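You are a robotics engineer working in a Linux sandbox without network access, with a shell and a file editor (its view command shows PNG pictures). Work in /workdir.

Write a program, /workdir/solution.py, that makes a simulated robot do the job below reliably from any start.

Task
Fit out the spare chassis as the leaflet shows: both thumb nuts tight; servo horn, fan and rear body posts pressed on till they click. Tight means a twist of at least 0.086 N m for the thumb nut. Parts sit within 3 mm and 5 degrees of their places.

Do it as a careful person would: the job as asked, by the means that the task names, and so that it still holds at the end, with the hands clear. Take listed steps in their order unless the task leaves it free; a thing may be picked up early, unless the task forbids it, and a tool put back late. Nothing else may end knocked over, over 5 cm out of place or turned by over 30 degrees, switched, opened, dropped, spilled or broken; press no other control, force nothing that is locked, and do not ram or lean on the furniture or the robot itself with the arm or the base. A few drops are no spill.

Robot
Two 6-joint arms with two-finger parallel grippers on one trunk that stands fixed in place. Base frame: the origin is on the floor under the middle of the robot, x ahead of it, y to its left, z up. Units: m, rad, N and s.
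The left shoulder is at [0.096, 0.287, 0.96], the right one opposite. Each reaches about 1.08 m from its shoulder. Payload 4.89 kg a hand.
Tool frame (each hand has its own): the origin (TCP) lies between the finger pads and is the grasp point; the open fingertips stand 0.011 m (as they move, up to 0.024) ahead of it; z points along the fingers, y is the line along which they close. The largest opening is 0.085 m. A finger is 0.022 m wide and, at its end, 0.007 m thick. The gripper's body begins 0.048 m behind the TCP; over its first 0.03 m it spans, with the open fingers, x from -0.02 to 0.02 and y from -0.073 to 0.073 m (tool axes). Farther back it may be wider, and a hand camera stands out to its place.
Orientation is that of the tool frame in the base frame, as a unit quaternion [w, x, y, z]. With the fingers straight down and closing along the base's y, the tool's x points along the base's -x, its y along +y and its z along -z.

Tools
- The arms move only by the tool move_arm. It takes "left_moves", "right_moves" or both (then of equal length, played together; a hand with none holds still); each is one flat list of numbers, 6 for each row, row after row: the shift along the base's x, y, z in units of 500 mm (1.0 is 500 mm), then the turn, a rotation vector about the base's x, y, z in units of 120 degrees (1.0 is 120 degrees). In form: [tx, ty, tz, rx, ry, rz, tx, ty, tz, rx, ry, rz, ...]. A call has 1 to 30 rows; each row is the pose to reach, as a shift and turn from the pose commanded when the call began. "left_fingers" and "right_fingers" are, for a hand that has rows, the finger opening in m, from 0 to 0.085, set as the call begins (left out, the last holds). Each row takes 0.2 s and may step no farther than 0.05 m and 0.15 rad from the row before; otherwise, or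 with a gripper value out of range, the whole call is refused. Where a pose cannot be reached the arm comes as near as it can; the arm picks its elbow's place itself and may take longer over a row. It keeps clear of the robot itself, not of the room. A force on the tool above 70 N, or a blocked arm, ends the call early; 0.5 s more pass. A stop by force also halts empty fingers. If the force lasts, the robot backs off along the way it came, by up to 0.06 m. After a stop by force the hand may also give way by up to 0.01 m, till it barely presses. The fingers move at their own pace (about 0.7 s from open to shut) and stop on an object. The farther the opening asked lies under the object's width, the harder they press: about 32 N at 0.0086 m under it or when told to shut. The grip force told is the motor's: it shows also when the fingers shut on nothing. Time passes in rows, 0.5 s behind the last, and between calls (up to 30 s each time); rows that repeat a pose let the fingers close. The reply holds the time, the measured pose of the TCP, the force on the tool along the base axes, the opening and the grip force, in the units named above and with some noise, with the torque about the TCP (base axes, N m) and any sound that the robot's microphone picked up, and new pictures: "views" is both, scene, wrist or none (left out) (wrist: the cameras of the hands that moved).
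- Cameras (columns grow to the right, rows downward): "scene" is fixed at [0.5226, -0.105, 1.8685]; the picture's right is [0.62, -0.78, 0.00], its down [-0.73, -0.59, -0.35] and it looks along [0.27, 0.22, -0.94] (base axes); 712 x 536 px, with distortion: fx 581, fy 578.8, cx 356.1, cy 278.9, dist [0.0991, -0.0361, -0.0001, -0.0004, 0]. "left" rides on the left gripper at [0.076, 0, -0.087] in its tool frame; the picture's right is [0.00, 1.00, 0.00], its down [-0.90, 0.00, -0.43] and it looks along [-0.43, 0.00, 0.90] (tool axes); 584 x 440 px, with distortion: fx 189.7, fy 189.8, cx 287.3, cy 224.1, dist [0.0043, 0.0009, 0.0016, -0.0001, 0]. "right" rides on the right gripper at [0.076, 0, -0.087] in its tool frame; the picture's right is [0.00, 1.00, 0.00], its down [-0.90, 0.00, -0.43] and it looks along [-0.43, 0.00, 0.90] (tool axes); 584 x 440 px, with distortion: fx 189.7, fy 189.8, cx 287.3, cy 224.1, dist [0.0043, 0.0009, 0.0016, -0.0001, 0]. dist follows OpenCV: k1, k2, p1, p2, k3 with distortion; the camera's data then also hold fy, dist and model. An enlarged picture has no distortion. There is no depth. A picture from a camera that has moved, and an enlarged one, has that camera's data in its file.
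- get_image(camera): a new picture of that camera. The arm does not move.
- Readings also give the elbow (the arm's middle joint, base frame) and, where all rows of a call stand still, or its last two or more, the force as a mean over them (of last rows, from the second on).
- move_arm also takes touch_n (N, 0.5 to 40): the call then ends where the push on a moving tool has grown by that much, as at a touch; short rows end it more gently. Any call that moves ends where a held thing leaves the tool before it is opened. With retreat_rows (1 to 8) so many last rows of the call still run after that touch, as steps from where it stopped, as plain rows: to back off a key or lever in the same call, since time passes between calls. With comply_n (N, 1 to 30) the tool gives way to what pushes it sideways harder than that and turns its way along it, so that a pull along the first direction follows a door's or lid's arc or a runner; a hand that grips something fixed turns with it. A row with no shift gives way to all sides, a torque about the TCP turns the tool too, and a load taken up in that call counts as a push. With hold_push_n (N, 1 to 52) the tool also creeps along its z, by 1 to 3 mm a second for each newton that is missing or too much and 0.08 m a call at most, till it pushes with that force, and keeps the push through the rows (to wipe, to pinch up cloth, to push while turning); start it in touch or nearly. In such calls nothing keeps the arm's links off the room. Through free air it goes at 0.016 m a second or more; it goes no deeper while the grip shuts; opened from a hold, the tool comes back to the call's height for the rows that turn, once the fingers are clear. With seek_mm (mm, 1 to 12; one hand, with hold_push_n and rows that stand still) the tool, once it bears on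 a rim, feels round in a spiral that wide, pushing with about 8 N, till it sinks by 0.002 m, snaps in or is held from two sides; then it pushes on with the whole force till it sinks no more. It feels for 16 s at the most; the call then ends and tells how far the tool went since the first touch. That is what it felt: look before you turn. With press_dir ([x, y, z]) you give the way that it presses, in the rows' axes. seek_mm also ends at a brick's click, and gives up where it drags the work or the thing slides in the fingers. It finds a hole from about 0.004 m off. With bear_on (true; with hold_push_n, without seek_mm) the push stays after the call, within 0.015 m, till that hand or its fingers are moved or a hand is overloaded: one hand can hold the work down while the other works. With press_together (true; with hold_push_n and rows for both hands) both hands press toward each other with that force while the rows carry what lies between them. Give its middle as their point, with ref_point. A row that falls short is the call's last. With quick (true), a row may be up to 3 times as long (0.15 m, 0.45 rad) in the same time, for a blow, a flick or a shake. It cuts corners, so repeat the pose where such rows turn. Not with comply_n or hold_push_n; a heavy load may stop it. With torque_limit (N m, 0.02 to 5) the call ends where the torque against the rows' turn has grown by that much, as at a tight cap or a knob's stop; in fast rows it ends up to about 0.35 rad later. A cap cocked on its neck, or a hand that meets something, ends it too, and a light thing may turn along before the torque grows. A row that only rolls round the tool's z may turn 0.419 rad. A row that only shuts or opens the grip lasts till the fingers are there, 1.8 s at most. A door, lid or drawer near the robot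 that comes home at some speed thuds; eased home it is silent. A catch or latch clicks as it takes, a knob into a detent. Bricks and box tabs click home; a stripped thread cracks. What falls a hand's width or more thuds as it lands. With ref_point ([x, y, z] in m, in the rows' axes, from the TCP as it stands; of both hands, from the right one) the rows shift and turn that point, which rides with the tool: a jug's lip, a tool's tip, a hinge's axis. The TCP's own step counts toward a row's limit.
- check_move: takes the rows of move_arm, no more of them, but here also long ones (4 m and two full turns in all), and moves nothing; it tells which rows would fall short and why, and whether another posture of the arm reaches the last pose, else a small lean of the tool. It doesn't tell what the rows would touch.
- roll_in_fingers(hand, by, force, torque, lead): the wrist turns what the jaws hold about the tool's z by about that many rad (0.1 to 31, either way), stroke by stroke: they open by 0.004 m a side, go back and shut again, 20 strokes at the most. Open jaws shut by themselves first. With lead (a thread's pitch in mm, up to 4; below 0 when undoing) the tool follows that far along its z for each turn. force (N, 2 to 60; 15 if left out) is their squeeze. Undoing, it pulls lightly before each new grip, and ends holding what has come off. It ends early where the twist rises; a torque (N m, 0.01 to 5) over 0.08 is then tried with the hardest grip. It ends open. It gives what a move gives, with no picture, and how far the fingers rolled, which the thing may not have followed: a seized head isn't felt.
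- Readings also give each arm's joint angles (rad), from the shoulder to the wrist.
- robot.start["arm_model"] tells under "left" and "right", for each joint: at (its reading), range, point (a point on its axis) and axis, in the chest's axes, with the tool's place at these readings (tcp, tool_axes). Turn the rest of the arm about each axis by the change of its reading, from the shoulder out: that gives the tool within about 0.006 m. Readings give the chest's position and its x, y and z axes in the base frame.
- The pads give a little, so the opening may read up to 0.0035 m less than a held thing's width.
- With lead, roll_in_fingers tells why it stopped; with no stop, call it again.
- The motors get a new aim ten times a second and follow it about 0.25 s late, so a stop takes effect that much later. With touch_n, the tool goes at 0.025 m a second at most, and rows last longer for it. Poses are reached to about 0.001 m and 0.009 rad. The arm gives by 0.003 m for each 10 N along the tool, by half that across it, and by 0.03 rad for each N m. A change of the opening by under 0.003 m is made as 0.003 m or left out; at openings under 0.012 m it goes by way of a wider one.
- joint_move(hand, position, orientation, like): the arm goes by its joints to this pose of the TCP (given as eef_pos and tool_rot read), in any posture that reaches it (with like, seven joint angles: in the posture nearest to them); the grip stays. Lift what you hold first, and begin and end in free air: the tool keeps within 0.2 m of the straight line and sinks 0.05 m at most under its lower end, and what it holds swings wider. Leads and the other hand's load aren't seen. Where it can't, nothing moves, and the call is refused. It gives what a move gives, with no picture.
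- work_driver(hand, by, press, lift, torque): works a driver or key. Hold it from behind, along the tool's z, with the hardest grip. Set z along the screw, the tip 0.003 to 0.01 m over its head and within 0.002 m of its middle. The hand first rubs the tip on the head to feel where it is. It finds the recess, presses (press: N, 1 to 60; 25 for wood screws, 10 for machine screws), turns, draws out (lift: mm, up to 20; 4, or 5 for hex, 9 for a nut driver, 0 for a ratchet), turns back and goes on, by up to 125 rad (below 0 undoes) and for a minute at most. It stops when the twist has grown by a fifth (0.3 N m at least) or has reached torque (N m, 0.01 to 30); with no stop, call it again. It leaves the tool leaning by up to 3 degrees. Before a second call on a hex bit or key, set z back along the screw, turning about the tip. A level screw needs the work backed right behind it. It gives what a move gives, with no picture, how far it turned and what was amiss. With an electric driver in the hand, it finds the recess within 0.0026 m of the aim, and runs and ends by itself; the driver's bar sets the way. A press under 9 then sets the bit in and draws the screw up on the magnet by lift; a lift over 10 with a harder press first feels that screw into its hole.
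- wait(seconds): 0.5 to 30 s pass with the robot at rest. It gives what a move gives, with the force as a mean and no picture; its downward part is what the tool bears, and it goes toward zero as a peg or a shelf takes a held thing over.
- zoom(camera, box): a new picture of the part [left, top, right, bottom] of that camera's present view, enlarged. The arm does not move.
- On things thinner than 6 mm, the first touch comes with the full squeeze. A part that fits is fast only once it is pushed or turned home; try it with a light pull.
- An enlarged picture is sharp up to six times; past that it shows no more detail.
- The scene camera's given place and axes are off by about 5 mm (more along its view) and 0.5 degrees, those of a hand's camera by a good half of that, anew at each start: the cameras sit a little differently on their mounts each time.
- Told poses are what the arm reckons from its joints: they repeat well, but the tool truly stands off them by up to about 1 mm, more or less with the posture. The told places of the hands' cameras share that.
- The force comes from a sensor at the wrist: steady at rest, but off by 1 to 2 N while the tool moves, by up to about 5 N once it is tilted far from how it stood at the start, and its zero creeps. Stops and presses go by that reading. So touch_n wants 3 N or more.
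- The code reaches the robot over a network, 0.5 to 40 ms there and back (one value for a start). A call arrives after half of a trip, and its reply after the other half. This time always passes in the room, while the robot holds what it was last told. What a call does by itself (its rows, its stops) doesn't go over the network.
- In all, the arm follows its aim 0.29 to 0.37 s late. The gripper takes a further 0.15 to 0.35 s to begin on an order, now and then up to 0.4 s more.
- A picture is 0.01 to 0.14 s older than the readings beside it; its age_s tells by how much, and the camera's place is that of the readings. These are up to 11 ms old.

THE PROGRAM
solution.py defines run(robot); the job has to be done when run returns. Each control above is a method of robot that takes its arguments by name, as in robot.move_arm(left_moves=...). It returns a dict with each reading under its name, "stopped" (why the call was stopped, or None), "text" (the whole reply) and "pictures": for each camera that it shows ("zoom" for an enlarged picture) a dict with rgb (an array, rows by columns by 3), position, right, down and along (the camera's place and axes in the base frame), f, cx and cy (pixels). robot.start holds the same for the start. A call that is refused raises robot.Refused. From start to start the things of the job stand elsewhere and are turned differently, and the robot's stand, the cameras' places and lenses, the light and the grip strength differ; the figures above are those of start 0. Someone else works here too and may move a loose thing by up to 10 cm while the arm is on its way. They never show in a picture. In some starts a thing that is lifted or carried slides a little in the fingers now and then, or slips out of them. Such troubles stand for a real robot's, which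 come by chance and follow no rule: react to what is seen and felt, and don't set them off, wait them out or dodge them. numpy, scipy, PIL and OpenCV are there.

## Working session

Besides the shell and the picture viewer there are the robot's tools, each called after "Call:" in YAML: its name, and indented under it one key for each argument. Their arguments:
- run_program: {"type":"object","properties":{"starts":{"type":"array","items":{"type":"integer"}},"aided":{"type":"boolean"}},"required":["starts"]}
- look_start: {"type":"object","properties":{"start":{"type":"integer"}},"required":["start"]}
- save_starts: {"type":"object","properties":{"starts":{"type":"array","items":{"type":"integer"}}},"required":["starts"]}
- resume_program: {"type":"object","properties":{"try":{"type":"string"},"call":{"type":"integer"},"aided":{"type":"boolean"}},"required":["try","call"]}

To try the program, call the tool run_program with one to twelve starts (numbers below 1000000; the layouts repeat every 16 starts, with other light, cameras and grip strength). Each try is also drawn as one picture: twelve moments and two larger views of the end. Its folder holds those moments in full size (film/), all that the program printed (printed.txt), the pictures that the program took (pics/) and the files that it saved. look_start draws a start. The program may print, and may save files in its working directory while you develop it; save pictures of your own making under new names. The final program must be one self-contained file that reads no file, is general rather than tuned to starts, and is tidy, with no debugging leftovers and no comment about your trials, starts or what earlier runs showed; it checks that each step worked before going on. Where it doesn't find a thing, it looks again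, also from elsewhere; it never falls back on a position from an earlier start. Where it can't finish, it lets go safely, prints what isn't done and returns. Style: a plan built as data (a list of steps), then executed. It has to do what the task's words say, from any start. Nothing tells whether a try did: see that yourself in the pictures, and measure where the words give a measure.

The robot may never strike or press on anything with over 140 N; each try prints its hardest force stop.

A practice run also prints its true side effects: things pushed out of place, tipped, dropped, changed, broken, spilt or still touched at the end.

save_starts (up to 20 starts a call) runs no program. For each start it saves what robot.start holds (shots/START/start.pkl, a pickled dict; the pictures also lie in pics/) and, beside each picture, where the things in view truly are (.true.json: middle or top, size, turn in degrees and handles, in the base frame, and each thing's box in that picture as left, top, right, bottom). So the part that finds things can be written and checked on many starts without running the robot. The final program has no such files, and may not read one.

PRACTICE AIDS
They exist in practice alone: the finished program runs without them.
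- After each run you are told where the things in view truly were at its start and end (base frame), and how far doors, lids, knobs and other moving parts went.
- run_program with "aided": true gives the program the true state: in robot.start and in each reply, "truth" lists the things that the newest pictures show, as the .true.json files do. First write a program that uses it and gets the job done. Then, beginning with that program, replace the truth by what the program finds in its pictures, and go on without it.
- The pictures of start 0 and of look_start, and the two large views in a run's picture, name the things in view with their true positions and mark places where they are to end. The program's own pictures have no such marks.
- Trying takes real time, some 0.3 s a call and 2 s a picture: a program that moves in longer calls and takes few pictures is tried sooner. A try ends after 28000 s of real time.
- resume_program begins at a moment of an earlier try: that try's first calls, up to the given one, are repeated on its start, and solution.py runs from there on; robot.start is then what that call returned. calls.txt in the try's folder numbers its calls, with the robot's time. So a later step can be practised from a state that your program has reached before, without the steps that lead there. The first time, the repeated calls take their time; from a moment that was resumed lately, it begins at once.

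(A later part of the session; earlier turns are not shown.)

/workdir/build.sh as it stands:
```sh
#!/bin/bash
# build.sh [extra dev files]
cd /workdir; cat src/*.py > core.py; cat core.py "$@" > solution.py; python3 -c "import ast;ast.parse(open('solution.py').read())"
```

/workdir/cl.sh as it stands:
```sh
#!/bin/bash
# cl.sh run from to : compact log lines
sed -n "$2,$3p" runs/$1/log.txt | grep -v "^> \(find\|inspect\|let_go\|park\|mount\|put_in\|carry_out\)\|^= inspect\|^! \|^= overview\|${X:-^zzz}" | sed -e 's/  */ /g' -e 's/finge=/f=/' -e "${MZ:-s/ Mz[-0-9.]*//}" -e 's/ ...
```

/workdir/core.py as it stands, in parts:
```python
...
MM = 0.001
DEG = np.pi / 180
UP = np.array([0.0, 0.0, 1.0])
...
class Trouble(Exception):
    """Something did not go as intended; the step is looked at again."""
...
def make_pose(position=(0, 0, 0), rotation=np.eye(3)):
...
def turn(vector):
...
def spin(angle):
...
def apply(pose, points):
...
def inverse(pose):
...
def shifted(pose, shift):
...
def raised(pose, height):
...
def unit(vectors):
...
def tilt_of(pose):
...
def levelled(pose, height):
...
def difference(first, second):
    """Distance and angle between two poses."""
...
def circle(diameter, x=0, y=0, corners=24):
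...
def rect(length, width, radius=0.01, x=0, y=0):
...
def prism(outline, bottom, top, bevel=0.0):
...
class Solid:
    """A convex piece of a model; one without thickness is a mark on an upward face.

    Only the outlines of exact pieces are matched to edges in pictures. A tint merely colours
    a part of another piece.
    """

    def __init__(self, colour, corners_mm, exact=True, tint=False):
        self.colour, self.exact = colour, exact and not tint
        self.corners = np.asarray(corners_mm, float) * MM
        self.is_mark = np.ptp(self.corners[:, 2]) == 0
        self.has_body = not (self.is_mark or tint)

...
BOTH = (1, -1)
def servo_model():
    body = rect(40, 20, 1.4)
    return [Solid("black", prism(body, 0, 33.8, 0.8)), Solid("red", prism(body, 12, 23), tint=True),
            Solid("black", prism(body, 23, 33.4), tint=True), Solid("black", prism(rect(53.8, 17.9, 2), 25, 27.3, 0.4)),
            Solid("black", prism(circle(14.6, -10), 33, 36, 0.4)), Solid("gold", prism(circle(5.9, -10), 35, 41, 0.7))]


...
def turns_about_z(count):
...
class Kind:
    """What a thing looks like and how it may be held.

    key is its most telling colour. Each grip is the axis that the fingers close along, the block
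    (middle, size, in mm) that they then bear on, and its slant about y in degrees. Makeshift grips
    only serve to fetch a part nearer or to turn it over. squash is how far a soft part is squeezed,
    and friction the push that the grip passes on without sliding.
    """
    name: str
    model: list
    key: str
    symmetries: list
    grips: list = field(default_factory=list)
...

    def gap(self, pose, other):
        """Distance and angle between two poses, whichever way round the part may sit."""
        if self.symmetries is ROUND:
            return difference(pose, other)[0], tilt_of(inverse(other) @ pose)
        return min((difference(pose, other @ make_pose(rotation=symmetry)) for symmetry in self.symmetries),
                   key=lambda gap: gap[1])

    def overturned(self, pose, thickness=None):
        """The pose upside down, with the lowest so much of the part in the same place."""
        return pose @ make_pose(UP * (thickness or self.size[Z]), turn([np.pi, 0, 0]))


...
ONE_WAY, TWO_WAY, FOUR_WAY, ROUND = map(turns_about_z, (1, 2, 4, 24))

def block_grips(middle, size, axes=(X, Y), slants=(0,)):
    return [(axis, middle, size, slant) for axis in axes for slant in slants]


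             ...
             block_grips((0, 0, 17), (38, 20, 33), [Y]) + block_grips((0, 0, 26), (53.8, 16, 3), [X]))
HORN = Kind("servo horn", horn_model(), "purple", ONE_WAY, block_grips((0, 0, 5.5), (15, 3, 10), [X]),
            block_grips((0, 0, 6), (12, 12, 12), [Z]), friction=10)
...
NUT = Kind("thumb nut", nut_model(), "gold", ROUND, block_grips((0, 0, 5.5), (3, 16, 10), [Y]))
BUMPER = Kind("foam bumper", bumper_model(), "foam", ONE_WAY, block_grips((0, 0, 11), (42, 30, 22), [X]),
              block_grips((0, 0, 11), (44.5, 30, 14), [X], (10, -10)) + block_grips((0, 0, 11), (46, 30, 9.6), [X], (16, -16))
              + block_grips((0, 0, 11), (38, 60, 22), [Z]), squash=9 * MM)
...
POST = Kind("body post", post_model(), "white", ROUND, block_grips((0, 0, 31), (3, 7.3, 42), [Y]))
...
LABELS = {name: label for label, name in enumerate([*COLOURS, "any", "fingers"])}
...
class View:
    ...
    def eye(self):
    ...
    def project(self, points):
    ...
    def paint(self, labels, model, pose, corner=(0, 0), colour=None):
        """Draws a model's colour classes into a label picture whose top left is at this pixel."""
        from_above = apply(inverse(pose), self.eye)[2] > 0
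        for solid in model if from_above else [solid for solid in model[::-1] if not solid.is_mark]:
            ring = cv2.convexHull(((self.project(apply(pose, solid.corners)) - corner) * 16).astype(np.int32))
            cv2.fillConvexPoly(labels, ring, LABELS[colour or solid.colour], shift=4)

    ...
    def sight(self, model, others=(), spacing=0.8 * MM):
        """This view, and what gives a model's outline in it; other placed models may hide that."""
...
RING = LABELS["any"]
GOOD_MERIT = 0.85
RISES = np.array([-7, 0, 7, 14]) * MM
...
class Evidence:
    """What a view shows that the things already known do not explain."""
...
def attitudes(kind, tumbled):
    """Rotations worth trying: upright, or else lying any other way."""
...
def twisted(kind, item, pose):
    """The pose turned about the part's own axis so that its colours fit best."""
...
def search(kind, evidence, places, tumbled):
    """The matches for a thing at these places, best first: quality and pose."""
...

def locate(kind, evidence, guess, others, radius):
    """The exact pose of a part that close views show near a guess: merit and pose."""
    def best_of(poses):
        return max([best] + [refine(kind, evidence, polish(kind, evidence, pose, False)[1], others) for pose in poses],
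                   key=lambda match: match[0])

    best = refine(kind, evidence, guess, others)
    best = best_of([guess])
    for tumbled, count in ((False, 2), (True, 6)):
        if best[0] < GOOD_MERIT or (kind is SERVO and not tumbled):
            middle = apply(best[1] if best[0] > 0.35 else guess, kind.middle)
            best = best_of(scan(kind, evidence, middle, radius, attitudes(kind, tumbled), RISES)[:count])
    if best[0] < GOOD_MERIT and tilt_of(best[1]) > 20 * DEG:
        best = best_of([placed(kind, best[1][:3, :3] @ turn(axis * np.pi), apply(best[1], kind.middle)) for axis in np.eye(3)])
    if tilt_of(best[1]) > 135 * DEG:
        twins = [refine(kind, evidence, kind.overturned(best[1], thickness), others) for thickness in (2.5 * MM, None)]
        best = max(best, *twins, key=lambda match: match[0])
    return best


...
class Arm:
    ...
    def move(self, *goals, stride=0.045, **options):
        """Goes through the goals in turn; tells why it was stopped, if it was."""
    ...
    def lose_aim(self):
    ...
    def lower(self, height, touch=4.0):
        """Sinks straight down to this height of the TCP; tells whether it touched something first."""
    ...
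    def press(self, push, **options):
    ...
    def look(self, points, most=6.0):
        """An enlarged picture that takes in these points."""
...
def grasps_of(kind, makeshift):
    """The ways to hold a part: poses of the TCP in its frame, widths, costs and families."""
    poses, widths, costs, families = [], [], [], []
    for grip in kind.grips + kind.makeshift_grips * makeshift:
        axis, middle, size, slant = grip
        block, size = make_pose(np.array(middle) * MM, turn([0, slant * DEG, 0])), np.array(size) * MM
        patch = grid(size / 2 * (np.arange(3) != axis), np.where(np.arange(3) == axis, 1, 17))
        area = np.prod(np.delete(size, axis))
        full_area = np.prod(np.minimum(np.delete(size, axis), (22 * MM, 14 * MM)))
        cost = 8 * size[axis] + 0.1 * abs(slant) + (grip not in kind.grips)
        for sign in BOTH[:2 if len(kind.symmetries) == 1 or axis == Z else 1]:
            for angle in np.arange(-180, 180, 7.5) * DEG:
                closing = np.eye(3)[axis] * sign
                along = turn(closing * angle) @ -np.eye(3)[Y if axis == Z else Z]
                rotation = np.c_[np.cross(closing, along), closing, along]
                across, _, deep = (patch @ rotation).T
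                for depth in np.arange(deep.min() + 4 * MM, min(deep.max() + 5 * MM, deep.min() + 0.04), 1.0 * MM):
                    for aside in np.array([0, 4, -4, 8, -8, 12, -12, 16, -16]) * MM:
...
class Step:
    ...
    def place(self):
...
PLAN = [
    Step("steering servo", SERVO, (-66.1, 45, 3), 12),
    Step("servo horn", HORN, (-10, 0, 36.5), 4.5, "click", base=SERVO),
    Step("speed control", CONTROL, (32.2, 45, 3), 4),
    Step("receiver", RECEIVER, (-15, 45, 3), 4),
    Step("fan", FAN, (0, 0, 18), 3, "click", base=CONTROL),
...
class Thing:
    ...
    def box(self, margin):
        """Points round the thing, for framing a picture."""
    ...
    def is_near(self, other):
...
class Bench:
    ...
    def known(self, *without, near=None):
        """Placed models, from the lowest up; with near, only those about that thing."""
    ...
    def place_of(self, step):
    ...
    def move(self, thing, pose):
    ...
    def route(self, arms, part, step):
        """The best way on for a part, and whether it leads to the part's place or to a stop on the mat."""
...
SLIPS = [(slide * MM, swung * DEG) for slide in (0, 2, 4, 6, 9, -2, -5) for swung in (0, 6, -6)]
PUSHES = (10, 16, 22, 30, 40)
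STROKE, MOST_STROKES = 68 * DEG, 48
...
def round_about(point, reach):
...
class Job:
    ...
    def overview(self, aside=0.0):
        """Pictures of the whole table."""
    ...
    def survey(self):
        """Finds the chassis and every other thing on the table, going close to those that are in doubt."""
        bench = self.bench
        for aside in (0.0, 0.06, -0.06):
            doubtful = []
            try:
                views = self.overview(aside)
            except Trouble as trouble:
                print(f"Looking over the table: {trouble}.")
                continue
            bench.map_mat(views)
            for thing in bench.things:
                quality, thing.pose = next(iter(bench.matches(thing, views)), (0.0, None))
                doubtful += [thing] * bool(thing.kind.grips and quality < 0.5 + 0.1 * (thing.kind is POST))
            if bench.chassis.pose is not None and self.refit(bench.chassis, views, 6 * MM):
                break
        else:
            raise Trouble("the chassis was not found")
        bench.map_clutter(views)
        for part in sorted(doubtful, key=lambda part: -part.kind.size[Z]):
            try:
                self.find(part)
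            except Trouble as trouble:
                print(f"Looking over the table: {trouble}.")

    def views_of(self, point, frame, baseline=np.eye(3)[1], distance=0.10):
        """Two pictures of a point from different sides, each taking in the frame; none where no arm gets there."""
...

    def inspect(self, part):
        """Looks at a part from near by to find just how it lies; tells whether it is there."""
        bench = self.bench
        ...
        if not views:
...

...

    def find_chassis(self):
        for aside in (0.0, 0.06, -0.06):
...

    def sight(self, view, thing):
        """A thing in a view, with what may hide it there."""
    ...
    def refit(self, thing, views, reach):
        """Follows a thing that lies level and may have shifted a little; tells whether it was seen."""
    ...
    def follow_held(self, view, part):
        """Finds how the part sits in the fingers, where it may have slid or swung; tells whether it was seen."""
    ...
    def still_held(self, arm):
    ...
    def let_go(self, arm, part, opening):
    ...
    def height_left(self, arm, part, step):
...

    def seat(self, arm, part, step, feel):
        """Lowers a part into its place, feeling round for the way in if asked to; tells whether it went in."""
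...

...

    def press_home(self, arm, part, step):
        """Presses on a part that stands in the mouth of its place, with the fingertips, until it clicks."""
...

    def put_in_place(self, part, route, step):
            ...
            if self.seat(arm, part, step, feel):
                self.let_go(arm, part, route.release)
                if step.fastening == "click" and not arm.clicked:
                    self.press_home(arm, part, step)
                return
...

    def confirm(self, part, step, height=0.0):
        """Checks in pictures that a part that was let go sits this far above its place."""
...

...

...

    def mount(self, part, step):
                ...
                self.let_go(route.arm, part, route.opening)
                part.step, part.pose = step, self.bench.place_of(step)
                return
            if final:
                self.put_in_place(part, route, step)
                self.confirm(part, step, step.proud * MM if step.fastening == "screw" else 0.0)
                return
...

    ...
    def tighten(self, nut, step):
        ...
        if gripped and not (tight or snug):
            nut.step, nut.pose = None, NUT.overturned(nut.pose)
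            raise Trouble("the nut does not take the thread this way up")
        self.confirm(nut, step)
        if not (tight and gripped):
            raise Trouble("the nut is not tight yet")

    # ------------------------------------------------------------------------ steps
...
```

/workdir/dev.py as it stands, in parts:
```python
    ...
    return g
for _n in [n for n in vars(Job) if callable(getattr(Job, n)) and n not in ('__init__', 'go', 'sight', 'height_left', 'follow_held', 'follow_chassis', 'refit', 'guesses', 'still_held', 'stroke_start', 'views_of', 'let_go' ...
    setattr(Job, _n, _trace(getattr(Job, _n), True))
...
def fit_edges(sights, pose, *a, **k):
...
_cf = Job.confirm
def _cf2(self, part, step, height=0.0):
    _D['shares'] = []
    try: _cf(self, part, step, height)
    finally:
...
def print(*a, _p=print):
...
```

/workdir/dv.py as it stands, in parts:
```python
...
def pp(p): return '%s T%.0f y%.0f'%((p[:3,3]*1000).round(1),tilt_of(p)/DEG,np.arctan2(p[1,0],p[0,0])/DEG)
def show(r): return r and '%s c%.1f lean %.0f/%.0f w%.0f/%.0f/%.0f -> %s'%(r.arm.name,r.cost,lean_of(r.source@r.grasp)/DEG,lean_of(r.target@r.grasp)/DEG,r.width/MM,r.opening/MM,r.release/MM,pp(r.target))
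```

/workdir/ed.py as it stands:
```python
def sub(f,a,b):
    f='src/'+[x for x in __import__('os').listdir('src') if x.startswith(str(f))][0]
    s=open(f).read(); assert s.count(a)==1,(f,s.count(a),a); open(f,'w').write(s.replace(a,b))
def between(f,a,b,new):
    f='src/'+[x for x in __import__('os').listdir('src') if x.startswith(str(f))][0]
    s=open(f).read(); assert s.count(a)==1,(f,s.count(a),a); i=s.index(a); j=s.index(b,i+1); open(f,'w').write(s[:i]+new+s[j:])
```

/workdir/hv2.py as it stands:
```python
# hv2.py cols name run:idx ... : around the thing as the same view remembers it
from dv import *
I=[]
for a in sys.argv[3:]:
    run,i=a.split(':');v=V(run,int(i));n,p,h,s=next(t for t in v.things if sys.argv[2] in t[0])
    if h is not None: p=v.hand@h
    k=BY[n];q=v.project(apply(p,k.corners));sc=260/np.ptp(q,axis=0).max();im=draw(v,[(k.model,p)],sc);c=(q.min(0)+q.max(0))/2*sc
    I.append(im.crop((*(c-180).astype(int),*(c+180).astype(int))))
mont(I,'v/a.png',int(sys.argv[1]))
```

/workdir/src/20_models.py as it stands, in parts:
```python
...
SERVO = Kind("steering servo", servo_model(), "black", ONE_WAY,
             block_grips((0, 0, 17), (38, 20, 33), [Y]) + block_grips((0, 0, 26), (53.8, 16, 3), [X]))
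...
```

```bash
cd /workdir && export OMP_NUM_THREADS=1 && python3 hv2.py 5 horn 027_start39:24 027_start39:30 027_start39:34 027_start39:35 027_start39:36; a=$(grep -n "carry_out  servo horn" runs/027_start39/log.txt | cut -d: -f1); W=130 X="~\|refit" ./cl.sh 027_start39 $((a+12)) $((a+140)) | grep -v "^ view\|^> line\|^> seat" | head -75
```

```text
= route servo horn servo horn -> left c1.5 lean 0/0 w15/27/23 True [2s]
> pick servo horn left c1.5 lean 0/0 w15/27/23
 #76 151s m24 f=0.027 -> [757. 513.5 864.9] F[0.7 0.3 0.2] w26.9 g0 
 #77 152s m3 f=0.027 -> [757.4 509.6 834.6] F[0.7 0.2 0.3] w26.9 g0 
 fit pick servo horn 0.94 d[ 0.38 0.16 -0.01] r[-0. 0. -0.5] -> [753.6 510.2 757.6] T0.0 y-90.2
 #80 154s m1 -> [757.4 509.8 820.1] F[ 0.4 -0.3 0.6] w26.9 g0 
 #81 156s m8 touch=4 -> [757.7 510. 784.1] F[0.2 0.1 0.5] w26.9 g0 
 #82 158s m2 f=0.0 -> [757.7 510. 784.1] F[0.7 0.6 0.4] w14.9 g22 
 fit learn_held servo horn 0.88 d[0.27 0.05 0.03] r[ 0. 0.02 -0.02] -> [753.9 510.2 757.9] T0.1 y-90.7
> lift left servo horn servo horn
 #85 160s m4 -> [757.3 510.2 799.2] F[ 0.3 0. -0.4] w14.9 g22 
= lift left servo horn servo horn -> True 
 #86 166s m24 -> [701.3 256.4 852.1] F[ 0.5 0.4 -0.4] w14.9 g22 
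 #87 168s m4 -> [691.5 210.9 852.4] F[ 0.2 -0.2 0. ] w14.9 g22 
 held servo horn 0.89/0.91 d[ 0.05 -0.03 -0.01] r[ 0.01 0.07 -0.08]
 #90 171s m1 -> [692. 211.2 818.2] F[0.4 0.2 0.6] w14.9 g21 
 held servo horn 0.88/0.90 d[-0. 0.03 -0.05] r[ 0.01 -0.05 -0.13]
 #93 174s m1 -> [692.2 211.4 817.4] F[0.5 0.1 0. ] w14.9 g22 
 left 11.1
 #94 176s m5 touch=4.0 -> [691.7 210.9 810.3] F[0.1 0.2 0.7] w14.9 g22 TOUCH 
 #95 177s m4 hold_=10 -> [692.2 210.9 810. ] F[-1.8 0. 9.1] w14.9 g22 
 held servo horn 0.83/0.87 d[ 0.06 0.01 -0.04] r[ 0. -0.01 -0.06]
 left 4.2
= seat left servo horn servo horn False -> False 
 #98 181s m3 -> [691.9 210.4 818.4] F[ 0.8 -0.1 -0.6] w14.9 g21 
 #99 182s m1 -> [692.5 211.2 822.4] F[0.5 0.2 0.2] w14.9 g22 
 #100 183s m3 -> [692.2 211.4 852.8] F[0.7 0.3 0.1] w14.9 g22 
 held servo horn 0.88/0.91 d[ 0.01 -0.04 0. ] r[0. 0.12 0.24]
 #103 187s m1 -> [692.6 211.2 817.3] F[0.7 0. 0.2] w14.9 g22 
 held servo horn 0.85/0.88 d[-0.04 0.03 -0.04] r[ 0. -0.06 -0.08]
 #106 190s m1 -> [692.9 210.3 817.7] F[0.8 0.1 0.1] w14.9 g22 
 left 11.4
 #107 192s m5 touch=4.0 -> [693.1 210.2 811.4] F[-0.2 0. 0.3] w14.9 g22 TOUCH 
 left 5.1
 #108 209s m4 hold_=8 seek_=3 -> [692.4 209.7 808.3] L1 F[-0.5 -0.5 6.7] w14.9 g22 the left tool went since the first touch: [-0.0
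 #109 211s m4 hold_=10 -> [692.2 210.4 808.2] F[-0.7 -0.4 8.9] w14.9 g22 
 held servo horn 0.59/0.85 d[ 1.43 0. -0.65] r[-0. 7.03 -0.02]
 left 2.4
= seat left servo horn servo horn True -> False 
 #112 214s m3 -> [691.7 210.8 817.8] F[ 0.7 -0.6 -0.6] w14.9 g22 
 #113 214s m1 -> [692.5 210.4 821.9] F[ 0.3 -0.1 -0.1] w14.9 g22 
 #114 216s m3 -> [690.9 211.2 852.1] L7 F[ 0.7 -0.7 -0.4] w14.9 g22 
 held servo horn 0.90/0.90 d[ 0.01 -0.03 0.05] r[0.01 0.13 0.22]
 #117 220s m1 -> [690.9 209.8 816.2] L7 F[ 0.6 -0.3 0.4] w14.9 g22 
 held servo horn 0.87/0.88 d[-0.03 0.01 -0.03] r[ 0.01 -0.09 0.06]
 #120 223s m1 -> [690.7 209.8 816.6] L7 F[ 0.4 -0.1 0.4] w14.9 g22 
 left 11.4
 #121 224s m5 touch=4.0 -> [690.9 209.8 811.5] L7 F[0.5 0.1 1.5] w14.9 g22 TOUCH 
 #122 226s m4 hold_=10 -> [690.9 210. 811.2] L8 F[ 0.4 -0.5 8.7] w14.9 g22 
 held servo horn 0.70/0.84 d[ 0.88 -0.01 -0.75] r[-0.01 2.87 0.1 ]
 left 6.5
= seat left servo horn servo horn False -> False 
 #125 229s m3 -> [690.9 210.2 816.7] L7 F[ 0.9 -0.4 0. ] w14.9 g22 
 #126 230s m1 -> [691.2 210.2 821.1] L7 F[ 0.4 -0.1 0. ] w14.9 g22 
 #127 232s m3 -> [689.7 211. 851.3] L10 F[0.4 0. 0.2] w14.9 g22 
 held servo horn 0.86/0.86 d[-0.03 -0.01 0.07] r[0.01 0.17 0.13]
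 #130 235s m1 -> [689.8 210.6 815.4] L10 F[ 0.8 -0.3 0.8] w14.9 g23 
 held servo horn 0.85/0.84 d[-0.02 0. 0. ] r[ 0.01 -0.05 0.15]
 #133 239s m1 -> [689.7 210.5 815.7] L10 F[0.5 0.6 0.7] w14.9 g22 
 left 11.1
 #134 240s m5 touch=4.0 -> [690.1 211. 811. ] L10 F[ 0.6 -0.2 0.3] w14.9 g22 TOUCH 
 left 6.4
 #135 257s m4 hold_=8 seek_=3 -> [690.7 210. 808.4] L11 F[1.7 2. 8. ] w14.9 g22 the left tool went since the first touch: [0.0003,
 #136 259s m4 hold_=10 -> [690.6 210. 808.4] L10 F[ 1.4 1.4 10.3] w14.9 g23 
 held servo horn 0.41/0.43 d[ 0.15 -0.05 0.02] r[-0.02 -0.02 0.14]
 left 3.5
= seat left servo horn servo horn True -> False 
 #139 262s m3 -> [689.6 209.5 817. ] L10 F[ 0.2 0.3 -0.2] w14.9 g22 
 #140 263s m1 -> [690.8 210.1 820.8] L11 F[ 0.8 0. -0.2] w14.9 g22 
PRINT At the servo horn: the servo horn does not go into its place.
> recover servo horn
= place_aside left servo horn -> [860. 210. 740.1] T0.6 y90.0 
> set_down left servo horn [860. 210. 740.1] T0.6 y90.0 0.0249
 #141 266s m7 -> [853.9 209.6 794.3] L11 F[ 0.9 -0.1 1. ] w14.9 g22 
 held servo horn 0.30/0.32 d[0. 0. 0.] r[0. 0. 0.]
```

View /workdir/v/a.png

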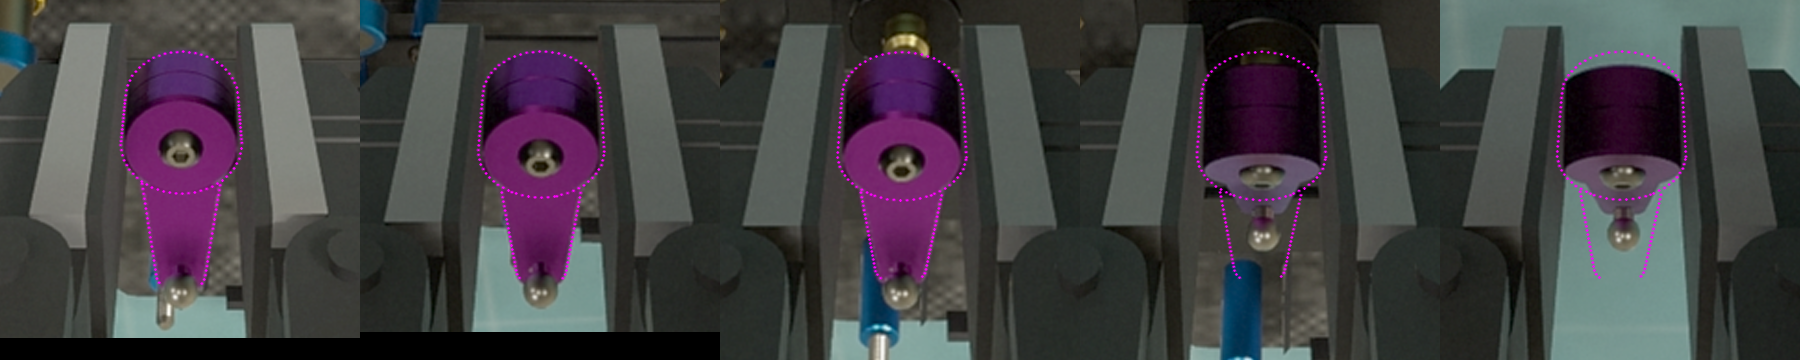

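```bash
cd /workdir && cat > st.py <<'E'
import glob,re,collections,sys
S=collections.defaultdict(list)
for f in sorted(glob.glob('runs/'+sys.argv[1]+'*/log.txt')):
    seq=collections.defaultdict(str)
    for l in open(f):
        m=re.match(r'= seat  \w+ (.*) (True|False) -> (True|False)',l)
        if m: seq[' '.join(m[1].split()[-3:])]+={('False','True'):'+',('False','False'):'-',('True','True'):'S',('True','False'):'s'}[m[2],m[3]]
        m=re.match(r'> press_home  \w+ (.*)',l)
        if m: seq[' '.join(m[1].split()[-3:])]+='p'
    for k,v in seq.items(): S[k].append(v)
for k,v in S.items(): print('%-26s'%k,' '.join(v))
E
python3 st.py 027; grep -h "seek_" runs/027*/log.txt | cut -c1-330 | head -20
```

```text
servo steering servo       + + + + + + + + + + +
horn servo horn            +p +p +p +p -s-s+p +p +p +p +p +p +p
control speed control      -S + + + + + + -S + + +
receiver receiver          + + + + + + + + + +
fan fan                    + + + + + + + + + + +p+
front battery pack         + + + + + + ++ + + + +
rear battery pack          + + + + + + + + + + +
strap battery strap        + + + + + + + + + + +
front thumb nut            + + + + + + + + + + +
rear thumb nut             + + + + + + + + + -S ++
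bumper foam bumper         + + + + -s-S -S + + + -S -+
plate bumper plate         + + + + + + + + + -S +
side body post             ++ + ++ ++ ++ ++ ++ ++ ++ ++ ++
  #203 373s move 4 hold_=8 seek_=3 -> [660.  197.2 773.6] L15 F[ 1.  -0.8  1.4] Mz0.01 w36.0 g30 stopped in row 4 (right hand): it sank and bears again, or is held from two sides; the commanded pose is now the measured one the right tool went since the first touch: [0.0, 0.0016, -0.0059]
  #108 209s move 4 hold_=8 seek_=3 -> [692.4 209.7 808.3] L1 F[-0.5 -0.5  6.7] Mz-0.01 w14.9 g22  the left tool went since the first touch: [-0.0008, -0.0004, -0.003]
  #135 257s move 4 hold_=8 seek_=3 -> [690.7 210.  808.4] L11 F[1.7 2.  8. ] Mz-0.01 w14.9 g22  the left tool went since the first touch: [0.0003, -0.0007, -0.0025]
  #735 1352s move 4 hold_=8 seek_=3 -> [817.  338.7 774.3] L8 F[0.6 0.  1.1] Mz-0.01 w34.9 g6 stopped in row 4 (left hand): it sank and bears again, or is held from two sides; the commanded pose is now the measured one the left tool went since the first touch: [0.0001, -0.0001, -0.0591]
  #160 298s move 4 hold_=8 seek_=3 -> [788.1  48.1 772.2] L0 F[-0.9 -0.3  1.3] Mz-0.01 w36.0 g22 stopped in row 4 (left hand): it sank and bears again, or is held from two sides; the commanded pose is now the measured one the left tool went since the first touch: [-0.0012, -0.0019, -0.0041]
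  #529 916s move 4 hold_=8 seek_=3 -> [762.   56.8 796.4] L0 F[ 0.3 -1.1  2.3] Mz0.03 w16.0 g35 stopped in row 4 (right hand): it sank and bears again, or is held from two sides; the commanded pose is now the measured one the right tool went since the first touch: [-0.0004, -0.0008, -0.004]
  #679 1167s move 4 hold_=8 seek_=3 -> [830.8 306.8 777.7] L1 F[ 1.9 -0.1  2.1] Mz-0.02 w35.3 g5 stopped in row 4 (left hand): it sank and bears again, or is held from two sides; the commanded pose is now the measured one the left tool went since the first touch: [-0.0012, -0.0025, -0.0696]
  #718 1220s move 4 hold_=8 seek_=3 -> [831.3 302.1 794.8] L1 F[0.5 0.1 2.3] Mz-0.02 w12.1 g35 stopped in row 4 (left hand): it sank and bears again, or is held from two sides; the commanded pose is now the measured one the left tool went since the first touch: [-0.0009, -0.0001, -0.0452]
```

```bash
cd /workdir && python3 - <<'E'
import glob,re
for f in sorted(glob.glob('runs/02[5-7]*/log.txt')):
    L=open(f).read().split('\n');out=[]
    for i,l in enumerate(L):
        if l.startswith('> seat') and 'horn' in l:
            z0=None;s=''
            prev=[x for x in L[:i] if x.startswith('  #')][-1];p0=list(map(float,re.search(r'-> \[(.*?)\]',prev)[1].split()))
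            for x in L[i+1:]:
                if x.startswith('= seat') or x.startswith('PRINT'): break
                if x.startswith('  left') and z0 is None: z0=p0[2]-float(x.split()[1])
                if x.startswith('  #') and z0:
                    p=list(map(float,re.search(r'-> \[(.*?)\]',x)[1].split()));s+='%s%.1f%s '%('T' if 'touch' in x else 'S' if 'seek' in x else 'P',p[2]-z0,'*'*('snap' in x))
            out.append(s)
    print(f[5:-8],' | '.join(out)[:170])
E
```

```text
025_start16 T1.8 P1.2 P-0.3 P-4.2 P-4.3  | T2.5 P0.7 P-0.2 P-4.6 P-5.1  | T-1.8 P-4.4 P-4.5 P-4.6 P-4.6  | T-1.5 P-2.3 P-4.7 P-4.8 P-4.9  | T-1.6 P-4.2 P-4.5 P-4.5 P-4.6  | T0.6 P0.2
025_start2 T0.9 P0.5 P0.0 P-5.2* 
026_start0 T1.2 P0.9 P0.7 P-0.3* 
026_start1 T3.5 P1.2 P0.1* 
026_start15 T0.3 P-0.1 P-1.2 P-6.0 P-6.0  | T-0.4 P-0.6 P-2.0 P-5.7 P-5.8  | T-0.4 P-0.6 P-1.9 P-5.4 P-5.5  | T0.3 P0.1 P-0.3 P-1.2* 
026_start3 T1.3 P1.1 P0.9 P-2.7* 
026_start8 T0.6 P0.4 P-0.1 P-3.9 P-4.2  | T0.7 P0.3 P0.1 P-3.3* 
026_start9 T3.0 P0.1 P-2.0 P-5.2 P-5.3  | T-0.5 P-0.8 P-2.0 P-6.0 P-6.1  | T-0.5 P-0.7 P-2.1 P-5.2 P-5.3  | T2.9 P0.9 P0.7 P-0.5* 
027_start34 T0.2 P-0.1 
027_start35 T0.6 P0.4 
027_start36 
027_start37 T1.1 P0.7 
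027_start38 T0.9 P0.7 
027_start39 T4.0 P3.7  | T5.1 T2.0 P1.9  | T6.3 P6.0  | T6.4 T3.8 P3.8  | T0.1 P-0.3 
027_start41 T0.0 P-0.2 
027_start42 T0.2 P-0.1 
027_start43 T0.1 P-0.1 
027_start45 T1.0 P0.8 
027_start46 T0.7 P0.5 
027_start47 T3.0 P1.2 
```

```bash
cd /workdir && tail -42 runs/027_start36/log.txt | cut -c1-170 | grep -v "^  #\|^  view"
```

```text
> mount  servo horn servo horn
> find  servo horn
> inspect  servo horn
  fit refit chassis share 1.00 d[-0.01 -0.07 -0.7 ] r[-0.02  0.02  0.01] -> [746.1  36.6 740. ] T0.0 y-96.0
  fit refit narrow stand share 0.64 d[-0.25 -1.8   0.33] r[-0.01  0.    0.08] -> [800.2 308.  740.5] T0.0 y-0.0
= locate servo horn  [753.8 307.2 757.6] T0.0 y-94.4  0.012 -> 1 [754.4 308.9 756.9] T0.0 y-90.4 
= inspect  servo horn -> True 
Traceback (most recent call last):
  File "solution.py", line 2117, in run
    try: job.carry_out(step)
         ~~~~~~~~~~~~~^^^^^^
  File "solution.py", line 2034, in g
    try: r = f(*a, **k)
             ~^^^^^^^^^
  File "solution.py", line 1956, in carry_out
    self.mount(part, step)
    ~~~~~~~~~~^^^^^^^^^^^^
  File "solution.py", line 2034, in g
    try: r = f(*a, **k)
             ~^^^^^^^^^
  File "solution.py", line 1854, in mount
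    route, final = self.bench.route(list(self.arms.values()), part, step)
                   ~~~~~~~~~~~~~~~~^^^^^^^^^^^^^^^^^^^^^^^^^^^^^^^^^^^^^^
  File "solution.py", line 2034, in g
    try: r = f(*a, **k)
             ~^^^^^^^^^
  File "solution.py", line 1462, in route
    kind, relief, place = part.kind, self.relief(part), self.place_of(step)
                                                        ~~~~~~~~~~~~~^^^^^^
  File "solution.py", line 1396, in place_of
    return self.base_of(step).pose @ step.place
           ~~~~~~~~~~~~~~~~~~~~~~~~^~~~~~~~~~~~
ValueError: matmul: Input operand 0 does not have enough dimensions (has 0, gufunc core with signature (n?,k),(k,m?)->(n?,m?) requires 1)

PRINT ~~~~~~~~~~~
ValueError: matmul: Input operand 0 does not have enough dimensions (has 0, gufunc core with signature (n?,k),(k,m?)->(n?,m?) requires 1)

PRINT failed ['steering servo'] real 2862 cpu 942 robot 1113 calls 338
```

```bash
cd /workdir && export OMP_NUM_THREADS=1 && python3 - <<'E'
from ed import *
# servo colours
sub(20,'''    return [Solid("black", prism(body, 0, 33.8, 0.8)), Solid("red", prism(body, 12, 23), tint=True),
            Solid("black", prism(body, 23, 33.4), tint=True), Solid("black", prism(rect(53.8, 17.9, 2), 25, 27.3, 0.4)),
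            Solid("black", prism(circle(14.6, -10), 33, 36, 0.4)), Solid("gold", prism(circle(5.9, -10), 35, 41, 0.7))]''',
'''    bands = [Solid(colour, prism(body, bottom, top), tint=True)
             for colour, bottom, top in (("black", 0.4, 12), ("red", 12, 23), ("black", 23, 33.4))]
    return [Solid(None, prism(body, 0, 33.8, 0.8)), *bands, Solid("black", prism(rect(53.8, 17.9, 2), 25, 27.3, 0.4)),
            Solid("black", prism(circle(14.6, -10), 33, 36, 0.4)), Solid("gold", prism(circle(5.9, -10), 35, 41, 0.7))]''')
sub(10,'''A tint merely colours
    a part of another piece.''','''A tint merely colours
    a part of a piece that has no colour of its own.''')
sub(30,'''            ring = cv2.convexHull(((self.project(apply(pose, solid.corners)) - corner) * 16).astype(np.int32))
            cv2.fillConvexPoly(labels, ring, LABELS[colour or solid.colour], shift=4)''','''            if solid.colour:
                ring = cv2.convexHull(((self.project(apply(pose, solid.corners)) - corner) * 16).astype(np.int32))
                cv2.fillConvexPoly(labels, ring, LABELS[colour or solid.colour], shift=4)''')
# horn gripped on the flats of its hub
sub(20,'''(middle, size, in mm) that they then bear on, and its slant about y in degrees.''','''(middle, size, in mm) that they then bear on, and its rotation vector in degrees.''')
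sub(20,'''def block_grips(middle, size, axes=(X, Y), slants=(0,)):
    return [(axis, middle, size, slant) for axis in axes for slant in slants]
''','''def block_grips(middle, size, axes=(X, Y), slant=0, skew=0):
    """Grips on a block, which may be slanted about y, or skewed about z, by so much either way."""
    return [(axis, middle, size, (0, slant * s, skew * s)) for axis in axes for s in BOTH[:2 if slant or skew else 1]]
''')
sub(20,'''block_grips((0, 0, 5.5), (15, 3, 10), [X]),''','''block_grips((0, 0, 5.5), (14.5, 3.8, 10), [X], skew=15),''')
sub(20,'''[X], (10, -10))''','''[X], 10)''');sub(20,'''[X], (16, -16))''','''[X], 16)''')
sub(50,'''        axis, middle, size, slant = grip
        block, size = make_pose(np.array(middle) * MM, turn([0, slant * DEG, 0])), np.array(size) * MM''','''        axis, middle, size, angles = grip
        block, size = make_pose(np.array(middle) * MM, turn(np.array(angles) * DEG)), np.array(size) * MM''')
sub(50,'''0.1 * abs(slant)''','''0.1 * abs(angles[Y])''')
# nearest equivalent pose
between(20,'''    def gap(self''','''    def overturned''','''    def twin_of(self, pose, near):
        """Of the poses in which the part sits just the same, the one turned most like another."""
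        return max((pose @ make_pose(rotation=symmetry) for symmetry in self.symmetries),
                   key=lambda twin: np.sum(twin[:3, :3] * near[:3, :3]))

    def gap(self, pose, other):
        """Distance and angle between two poses, whichever way round the part may sit."""
        if self.symmetries is ROUND:
            return difference(pose, other)[0], tilt_of(inverse(other) @ pose)
        return difference(pose, self.twin_of(other, pose))

''')
sub(35,'''def locate(kind, evidence, guess, others, radius):''','''def locate(kind, evidence, guess, others, may_tumble):''')
sub(35,'''((False, 2), (True, 6)):''','''((False, 2), (True, 6))[:1 + may_tumble]:''')
sub(35,'''middle, radius, attitudes(kind, tumbled), RISES)''','''middle, 0.012, attitudes(kind, tumbled), RISES)''')
between(70,'''    def inspect(self''','''    def find_chassis''','''    def inspect(self, part, may_tumble=True):
        """Looks at a part from near by to find just how it lies; gives the merit of what was found."""
        bench = self.bench
        longest = part.pose[:3, part.kind.size[:2].argmax()]
        baseline = unit(np.cross(UP, longest)) if abs(longest[2]) < 0.9 else np.eye(3)[1]
        views = self.views_of(part.middle, part.box(0.025), baseline)
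        if not views:
            return 0.0
        for thing in bench.things:
            if not thing.kind.grips and thing.pose is not None and thing.is_near(part):
                self.refit(thing, views, 3 * MM)
        evidence = [Evidence(view, bench.known(part)) for view in views]
        merit, pose = locate(part.kind, evidence, part.pose, bench.known(part, near=part), may_tumble)
        if merit > FAIR_MERIT:
            # Both ends of a nut look alike.
            part.pose = NUT.overturned(pose) if part.kind is NUT and pose[:3, Z] @ part.pose[:3, Z] < 0 else pose
        return merit

    def guesses(self, part, where):
        """Poses where a part may be: near a point, or, for a number, in an overview taken so far aside."""
        part.pose = None
        views = self.views_of(where, round_about(where, 0.13), distance=0.16) if np.ndim(where) else self.overview(where)
        matches = self.bench.matches(part, views) if views else []
        if views and (not matches or matches[0][0] < 0.5):
            matches = sorted(matches + self.bench.matches(part, views, True), key=lambda match: -match[0])
        return [pose for quality, pose in matches[:3] if quality > 0.15]

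    def find(self, part):
        """Makes sure where a loose part is, searching ever wider for it if need be."""
        on_chassis = [apply(self.bench.chassis.pose, np.array([x, 0, 0.02])) for x in (-0.09, 0.09)]
        searches = [(None, SURE_MERIT), (part.middle, SURE_MERIT)] if part.pose is not None else []
        searches += [(0.0, FAIR_MERIT + 0.05)] + [(where, FAIR_MERIT) for where in (*on_chassis, 0.09, -0.09)]
        best = (0.0, None)
        for where, enough in searches:
            for part.pose in [part.pose] if where is None else self.guesses(part, where):
                if best[0] < SURE_MERIT:
                    best = max(best, (self.inspect(part), part.pose), key=lambda match: match[0])
            if best[0] > enough:
                part.pose = best[1]
                return
        part.pose = None
        raise Trouble(f"the {part.kind.name} was not found")

''')
sub(35,'''GOOD_MERIT = 0.85''','''FAIR_MERIT, SURE_MERIT, GOOD_MERIT = 0.5, 0.7, 0.85''')
sub(70,'''quality < 0.5 + 0.1 * (thing.kind is POST))''','''quality < 0.5 + 0.2 * (thing.kind is POST))''')
between(70,'''    def seat(self''','''    def press_home''','''    def peck(self, arm, bottom, is_in):
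        """Touches down at spots round the present one, never dragging the part, until it is in."""
        start = raised(arm.pose, 3 * MM)
        for spot in PECKS:
            if self.still_held(arm) and not is_in():
                arm.lose_aim()
                arm.move(raised(arm.aim, 3 * MM), shifted(start, spot))
                arm.lower(bottom)

    def seat(self, arm, part, step, feel):
        """Lowers a part into its place, feeling round for the way in if asked to; tells whether it went in."""
        def is_in():
            return arm.clicked or self.height_left(arm, part, step) < (step.proud + 2) * MM

        def on_rim():
            return not is_in() and self.height_left(arm, part, step) > (step.entry - 1.2) * MM

        arm.clicked = False
        bottom = arm.pose[2, 3] - self.height_left(arm, part, step) + (step.proud if step.fastening == "slide" else -2) * MM
        arm.lower(bottom)
        if feel and on_rim() and part.kind is HORN:
            self.peck(arm, bottom, lambda: not on_rim())
        elif feel and not is_in() and self.height_left(arm, part, step) > (step.entry - 2) * MM:
            arm.press(8, seek_mm=3)
        if step.fastening == "click":
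            for push in PUSHES:
                if push <= part.kind.friction and not arm.clicked and self.still_held(arm):
                    arm.press(push)
            if not arm.clicked:
                self.follow_held(arm.look(apply(arm.pose @ part.held, part.kind.corners), 3), part)
        elif not is_in():
            arm.lower(bottom, 9)
        return is_in()

''')
sub(70,'''PUSHES = (''','''PECKS = [turn @ [0, reach * MM, 0] for reach, count in ((0.9, 6), (1.7, 10)) for turn in turns_about_z(count)]
PUSHES = (''')
sub(70,'''                self.let_go(arm, part, route.release)
                if step.fastening == "click" and not arm.clicked:
                    self.press_home(arm, part, step)''','''                height = max(0.0, self.height_left(arm, part, step))
                self.let_go(arm, part, route.release)
                if step.fastening == "click" and not arm.clicked:
                    self.confirm(part, step, height, 0.7)
                    self.press_home(arm, part, step)''')
between(70,'''    def confirm(self''','''            route, final = ''','''    def sits(self, part, step, height=0.0, leeway=1.0):
        """Whether a part, as last seen, is this far above its place."""
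        gap = part.kind.gap(part.pose, raised(self.bench.place_of(step), height))
        return np.less(gap, (3 * MM * leeway, 5 * DEG * leeway)).all()

    def confirm(self, part, step, height=0.0, leeway=1.0):
        """Checks in pictures that a part that was let go sits this far above its place."""
        bench = self.bench
        part.pose = levelled(part.pose, bench.place_of(step)[2, 3] + height)
        view = self.active.look(np.r_[part.box(0.004), round_about(part.middle, 0.05)])
        if not self.refit(bench.chassis, [view], 3 * MM):
            self.find_chassis()
        starts = [part.pose, part.kind.twin_of(raised(bench.place_of(step), height), part.pose)]
        if part.kind is HORN:
            starts = [twisted(HORN, Evidence(view, bench.known(part)), start) for start in starts]
        part.pose, share = max((fit_edges([self.sight(view, part)], start, (1.5, 1.5, 0.3, 0.3, 0.3, 3), 1.5 * MM)
                                for start in starts), key=lambda fit: fit[1])
        if not (share > 0.6 and self.sits(part, step, height, 0.8 * leeway)):
            if not (self.inspect(part, False) > FAIR_MERIT and self.sits(part, step, height, leeway)):
                self.chassis_lost = True
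                raise Trouble(f"the {part.kind.name} does not sit in its place")

    def mount(self, part, step):
        """Fetches a part, by way of the mat where one grasp will not do, and puts it in its place."""
        for _ in range(6):
            self.find(part)
            if step.fastening in ("rest", "slide") and self.sits(part, step, leeway=0.8):
                return
''')
sub(70,'''                part.step, part.pose = step, self.bench.place_of(step)
''','''                part.pose = self.bench.place_of(step)
''')
sub(70,'''                self.confirm(part, step, step.proud * MM if step.fastening == "screw" else 0.0)''','''                self.confirm(part, step, step.proud * MM * (step.fastening == "screw"), 1 + (step.fastening == "click"))''')
sub(70,'''            nut.step, nut.pose = None, NUT.overturned(nut.pose)
            raise Trouble("the nut does not take the thread this way up")
        self.confirm(nut, step)
''','''            nut.step, nut.pose = None, NUT.overturned(nut.pose)
            raise Trouble("the nut does not take the thread this way up")
        nut.step = None
        self.confirm(nut, step)
        nut.step = step
''')
sub(70,'''                    self.mount(part, step)
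''','''                    self.mount(part, step)
                    part.step = step
''')
sub(70,'''    except Trouble as trouble:
        print(f"Stopped: {trouble}.")''','''    except Exception as trouble:
        print(f"Stopped: {trouble}.")''')
for f in ('tl.py','tl2.py'):
    s=open(f).read().replace(",0.012)",",True)");open(f,'w').write(s)
s=open('dev.py').read().replace("def _cf2(self, part, step, height=0.0):","def _cf2(self, part, step, height=0.0, leeway=1.0):").replace("try: _cf(self, part, step, height)","try: _cf(self, part, step, height, leeway)").replace("'refit', 'guesses',","'refit', 'guesses', 'sits',");open('dev.py','w').write(s)
E
./build.sh; python3 tl2.py 027_36:57 025_16:34 027_36:40 027_36:21 026_15:15; cat t8.py | head -30
```

```text
027_36:57 steering servo 0.71 [850.7  89.4 750.9] T90 y-89 quality 0.55 share 0.80
025_16:34 steering servo 0.62 [739.4 266.2 742.6] T0 y-75 quality 0.21 share 0.82
027_36:40 steering servo 0.71 [850.8  89.4 750.7] T90 y-89 quality 0.56 share 0.80
027_36:21 steering servo 0.80 [660.9 331.  750.5] T90 y-30 quality 0.64 share 0.88
026_15:15 steering servo 0.80 [779.  385.4 750.3] T89 y-18 quality 0.70 share 0.83
from dv import *
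import time
S0=pickle.load(open('shots/0/start.pkl','rb'));A=[Arm(None,h,dict(S0)) for h in('left','right')]
def settle(k,p):
    """where a tipped part comes to lie"""
    c=k.middle.copy()
    if k in(STRAP,PLATE): c[2]=.0046
    if k is SERVO: c[2]=.017
    d=-p[2,:3];rng=np.random.default_rng(0)
    for _ in range(1500):
        D=unit(d+np.r_[np.zeros((1,3)),rng.normal(size=(60,3))*rng.choice([.0003,.003,.02],(60,3))]);d=D[((k.corners-c)@D.T).max(0).argmin()]
    R=swing(p[:3,:3]@d,-UP)@p[:3,:3]
    if R[2,2]>.99: R=swing(R[:,2],UP)@R
    q=placed(k,R,apply(p,k.middle));return raised(q,TABLE-apply(q,k.corners)[:,2].min())
def chain(B,part,st):
    o='';t0=time.time()
    for k in range(6):
        try: r,fin=B.route(A,part,st)
        except Trouble: o+='NONE';break
        o+='%s%.0f/%.0f(%.1f)'%(r.arm.name[0],lean_of(r.source@r.grasp)/DEG,lean_of(r.target@r.grasp)/DEG,r.cost);part.pose=r.target
        if fin: break
        part.pose=settle(part.kind,r.target)
        if tilt_of(r.target)>.02: o+='T%.0f>%.0f '%(tilt_of(r.target)/DEG,tilt_of(part.pose)/DEG)
    if time.time()-t0>8: o+='[%.0fs]'%(time.time()-t0)
    return o
def bench(s):
    B=Bench();B.mat=np.float32([[.58,-.6],[1.2,-.6],[1.2,.8],[.58,.8]])[:,None];B.clutter[84:]=1.09
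    for k,p,t in true_poses(s):
        th=next(x for x in B.things if x.kind is k and x.pose is None);th.pose=p
        if t>20: th.pose=placed(k,p[:3,:3]@turn([t*DEG,0,0]),apply(p,k.middle))
```

```bash
cd /workdir && export OMP_NUM_THREADS=1 && sed -n 30,60p t8.py; cat t12.py; (python3 t8.py 0 1 2 3 4 5 6 7 > /tmp/a0 2>&1 & python3 t8.py 8 9 10 11 12 13 14 15 > /tmp/a1 2>&1; wait); cat /tmp/a0 /tmp/a1 | cut -c1-420
```

```text
        if t>20: th.pose=placed(k,p[:3,:3]@turn([t*DEG,0,0]),apply(p,k.middle))
    return B
if __name__=='__main__':
  for s in map(int,sys.argv[1:]):
    B=bench(s);o=''
    for st in PLAN:
        part=next(x for x in B.things if x.kind is st.kind and not x.step);c=chain(B,part,st)
        if c.count('(')!=1 or '[' in c or 'NONE' in c: o+=' '+st.name.split()[-1][:4]+':'+c
        part.step=st;part.pose=B.place_of(st)
    print(s,o,flush=True)
from t8 import *
names=sys.argv[1:]
for st in PLAN:
    if st.name.split()[-1] not in names or 'rear' in st.name or 'battery side' in st.name: continue
    k=st.kind;seen=[]
    for tip in [turn([a*DEG,0,0]) for a in(95,-95,178)]+[turn([0,a*DEG,0]) for a in(90,-90)]:
        p=settle(k,placed(k,spin(.5)@tip,np.array([.8,-.4,.8])))
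        if tilt_of(p)<.1 or any(min(np.linalg.norm(p[2,:3]-S@q) for S in k.symmetries)<.15 for q in seen): continue
        seen.append(p[2,:3])
        B=bench(0)
        for s2 in PLAN[:PLAN.index(st)]:
            t=next(x for x in B.things if x.kind is s2.kind and not x.step);t.step=s2;t.pose=B.place_of(s2)
        part=next(x for x in B.things if x.kind is k and not x.step);part.pose=p
        print(k.name,p[2,:3].round(1),chain(B,part,st),flush=True)
0  horn:NONE[11s] cont:l8/8(1.3)l0/0(1.8)[16s] nut:r0/0(0.5)[10s] bump:l38/38(2.5)l0/0(2.8)[30s]
1  horn:NONE
2  horn:NONE nut:l8/8(1.4)[9s]
3  horn:NONE fan:r30/30(3.6)l0/0(2.1) bump:l16/16(5.8)l0/0(3.2)[9s]
4  horn:NONE
5  horn:NONE cont:l38/38(2.9)l0/0(1.8) bump:l30/30(1.9)l0/0(2.9)[10s]
6  horn:NONE fan:l45/45(4.7)l0/0(2.0) nut:l0/0(0.5)[9s]
7  horn:NONE pack:r0/0(1.0)l0/0(3.0)[15s] pack:r15/15(1.6)l0/0(2.9)[12s] nut:l0/0(0.5)[11s] bump:l38/38(2.0)l0/0(2.9)[14s]
8  horn:NONE[10s] rece:l15/15(1.9)l0/0(1.3)[10s]
9  horn:NONE rece:l15/15(1.7)l0/0(1.4) fan:l30/30(3.3)l0/0(2.1) pack:r38/38(3.0)l0/0(2.9)[19s] stra:l19/39(6.0)T52>0 l0/0(0.9)[76s] nut:l0/0(0.5)[11s] nut:r0/0(0.5)[8s]
10  horn:NONE pack:r30/30(2.0)l0/0(2.8)[12s]
11  horn:NONE cont:r23/23(2.1)l0/0(1.7) nut:r0/0(0.4)[8s] nut:r0/0(0.5)[10s] bump:l0/0(0.7)l0/0(3.1)[28s]
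12  horn:NONE nut:r0/0(2.8)[10s]
13  horn:NONE cont:l38/38(2.3)l0/0(1.8) nut:r0/0(0.5)[9s] plat:l8/8(1.1)l0/0(0.9)[8s]
14  horn:NONE cont:r45/45(2.8)l0/0(1.7) fan:l30/30(3.7)l0/0(2.1) nut:l0/0(0.5)[8s] nut:r0/0(0.5)[11s]
15  horn:NONE cont:l37/38(2.8)l0/0(1.7) fan:r30/30(3.5)l0/0(2.1) nut:r15/60(3.1)T15>0 r0/0(0.8) bump:l38/38(3.3)l0/0(2.8)
```

```bash
cd /workdir && export OMP_NUM_THREADS=1 && sed -i 's/(14.5, 3.8, 10), \[X\], skew=15/(15, 3.8, 10), [X], skew=15/' src/20_models.py && ./build.sh && cat > w3.py <<'E'
from t8 import *
for s in range(0,16,2):
    B=bench(s);t=next(x for x in B.things if x.kind is SERVO);t.step=PLAN[0];t.pose=B.place_of(PLAN[0])
    part=next(x for x in B.things if x.kind is HORN)
    r,f=B.route(A,part,PLAN[1]);print(s,show(r),f,pp(r.grasp))
E
python3 w3.py; python3 t12.py horn
```

```text
0 left c1.6 lean 0/0 w15/27/23 -> [741.1 275.2 779.5] T0 y-76 True [ 0.   0.  28.9] T180 y-105
2 left c1.9 lean 0/0 w15/27/23 -> [660.  102.9 779.5] T0 y90 True [ 0.   0.  28.9] T180 y75
4 left c1.6 lean 0/0 w15/27/23 -> [799.  109.1 779.5] T0 y-96 True [ 0.   0.  28.9] T180 y-105
6 left c1.6 lean 0/0 w15/27/23 -> [700.  321.4 779.5] T0 y-81 True [ 0.   0.  28.9] T180 y-105
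8 left c1.6 lean 0/0 w15/27/23 -> [774.1 123.8 779.5] T0 y-94 True [ 0.   0.  28.9] T180 y-105
10 left c1.6 lean 0/0 w15/27/23 -> [753.7 207.1 779.5] T0 y-86 True [ 0.   0.  28.9] T180 y-105
12 left c1.6 lean 0/0 w15/27/23 -> [746.2  99.1 779.5] T0 y-72 True [ 0.   0.  28.9] T180 y-105
14 left c1.6 lean 0/0 w15/27/23 -> [868.  202.1 779.5] T0 y-96 True [ 0.   0.  28.9] T180 y-105
servo horn [ 1.   0.2 -0. ] r56/43(4.0)T52>19 l19/0(1.4)[16s]
servo horn [ 0.  -0.2 -1. ] r55/47(2.4)T90>90 l41/51(4.1)T52>19 l19/0(1.5)
servo horn [-1.   0.2 -0. ] r56/43(4.0)T52>19 l19/0(1.9)
```

```bash
cd /workdir && export OMP_NUM_THREADS=1 && python3 - <<'E'
from ed import *
sub(20,'''    return [(axis, middle, size, (0, slant * s, skew * s)) for axis in axes for s in BOTH[:2 if slant or skew else 1]]''',
'''    return [(axis, tuple(spin(skew * s * DEG) @ middle), size, (0, slant * s, skew * s))
            for axis in axes for s in BOTH[:2 if slant or skew else 1]]''')
sub(20,'''block_grips((0, 0, 5.5), (15, 3.8, 10), [X], skew=15)''','''block_grips((0, 3.5, 5.5), (15, 3, 10), [X], skew=15)''')
E
./build.sh; python3 w3.py | head -3; python3 t12.py horn; cat o.py; ./build.sh dev.py o.py
```

```text
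0 left c1.6 lean 0/0 w15/27/23 -> [741.1 275.2 779.5] T0 y-76 True [ 0.9  3.4 28.9] T180 y-105
2 left c2.0 lean 0/0 w15/27/23 -> [660.  102.9 779.5] T0 y90 True [ 0.9  3.4 28.9] T180 y75
4 left c1.6 lean 0/0 w15/27/23 -> [799.  109.1 779.5] T0 y-96 True [ 0.9  3.4 28.9] T180 y-105
servo horn [ 1.   0.2 -0. ] r56/43(4.0)T52>19 l19/0(1.4)[10s]
servo horn [ 0.  -0.2 -1. ] r55/47(2.5)T90>90 l41/51(4.1)T52>19 l19/0(1.4)
servo horn [-1.   0.2 -0. ] r56/43(4.0)T52>19 l19/0(1.7)
ATTEMPTS = 4
```

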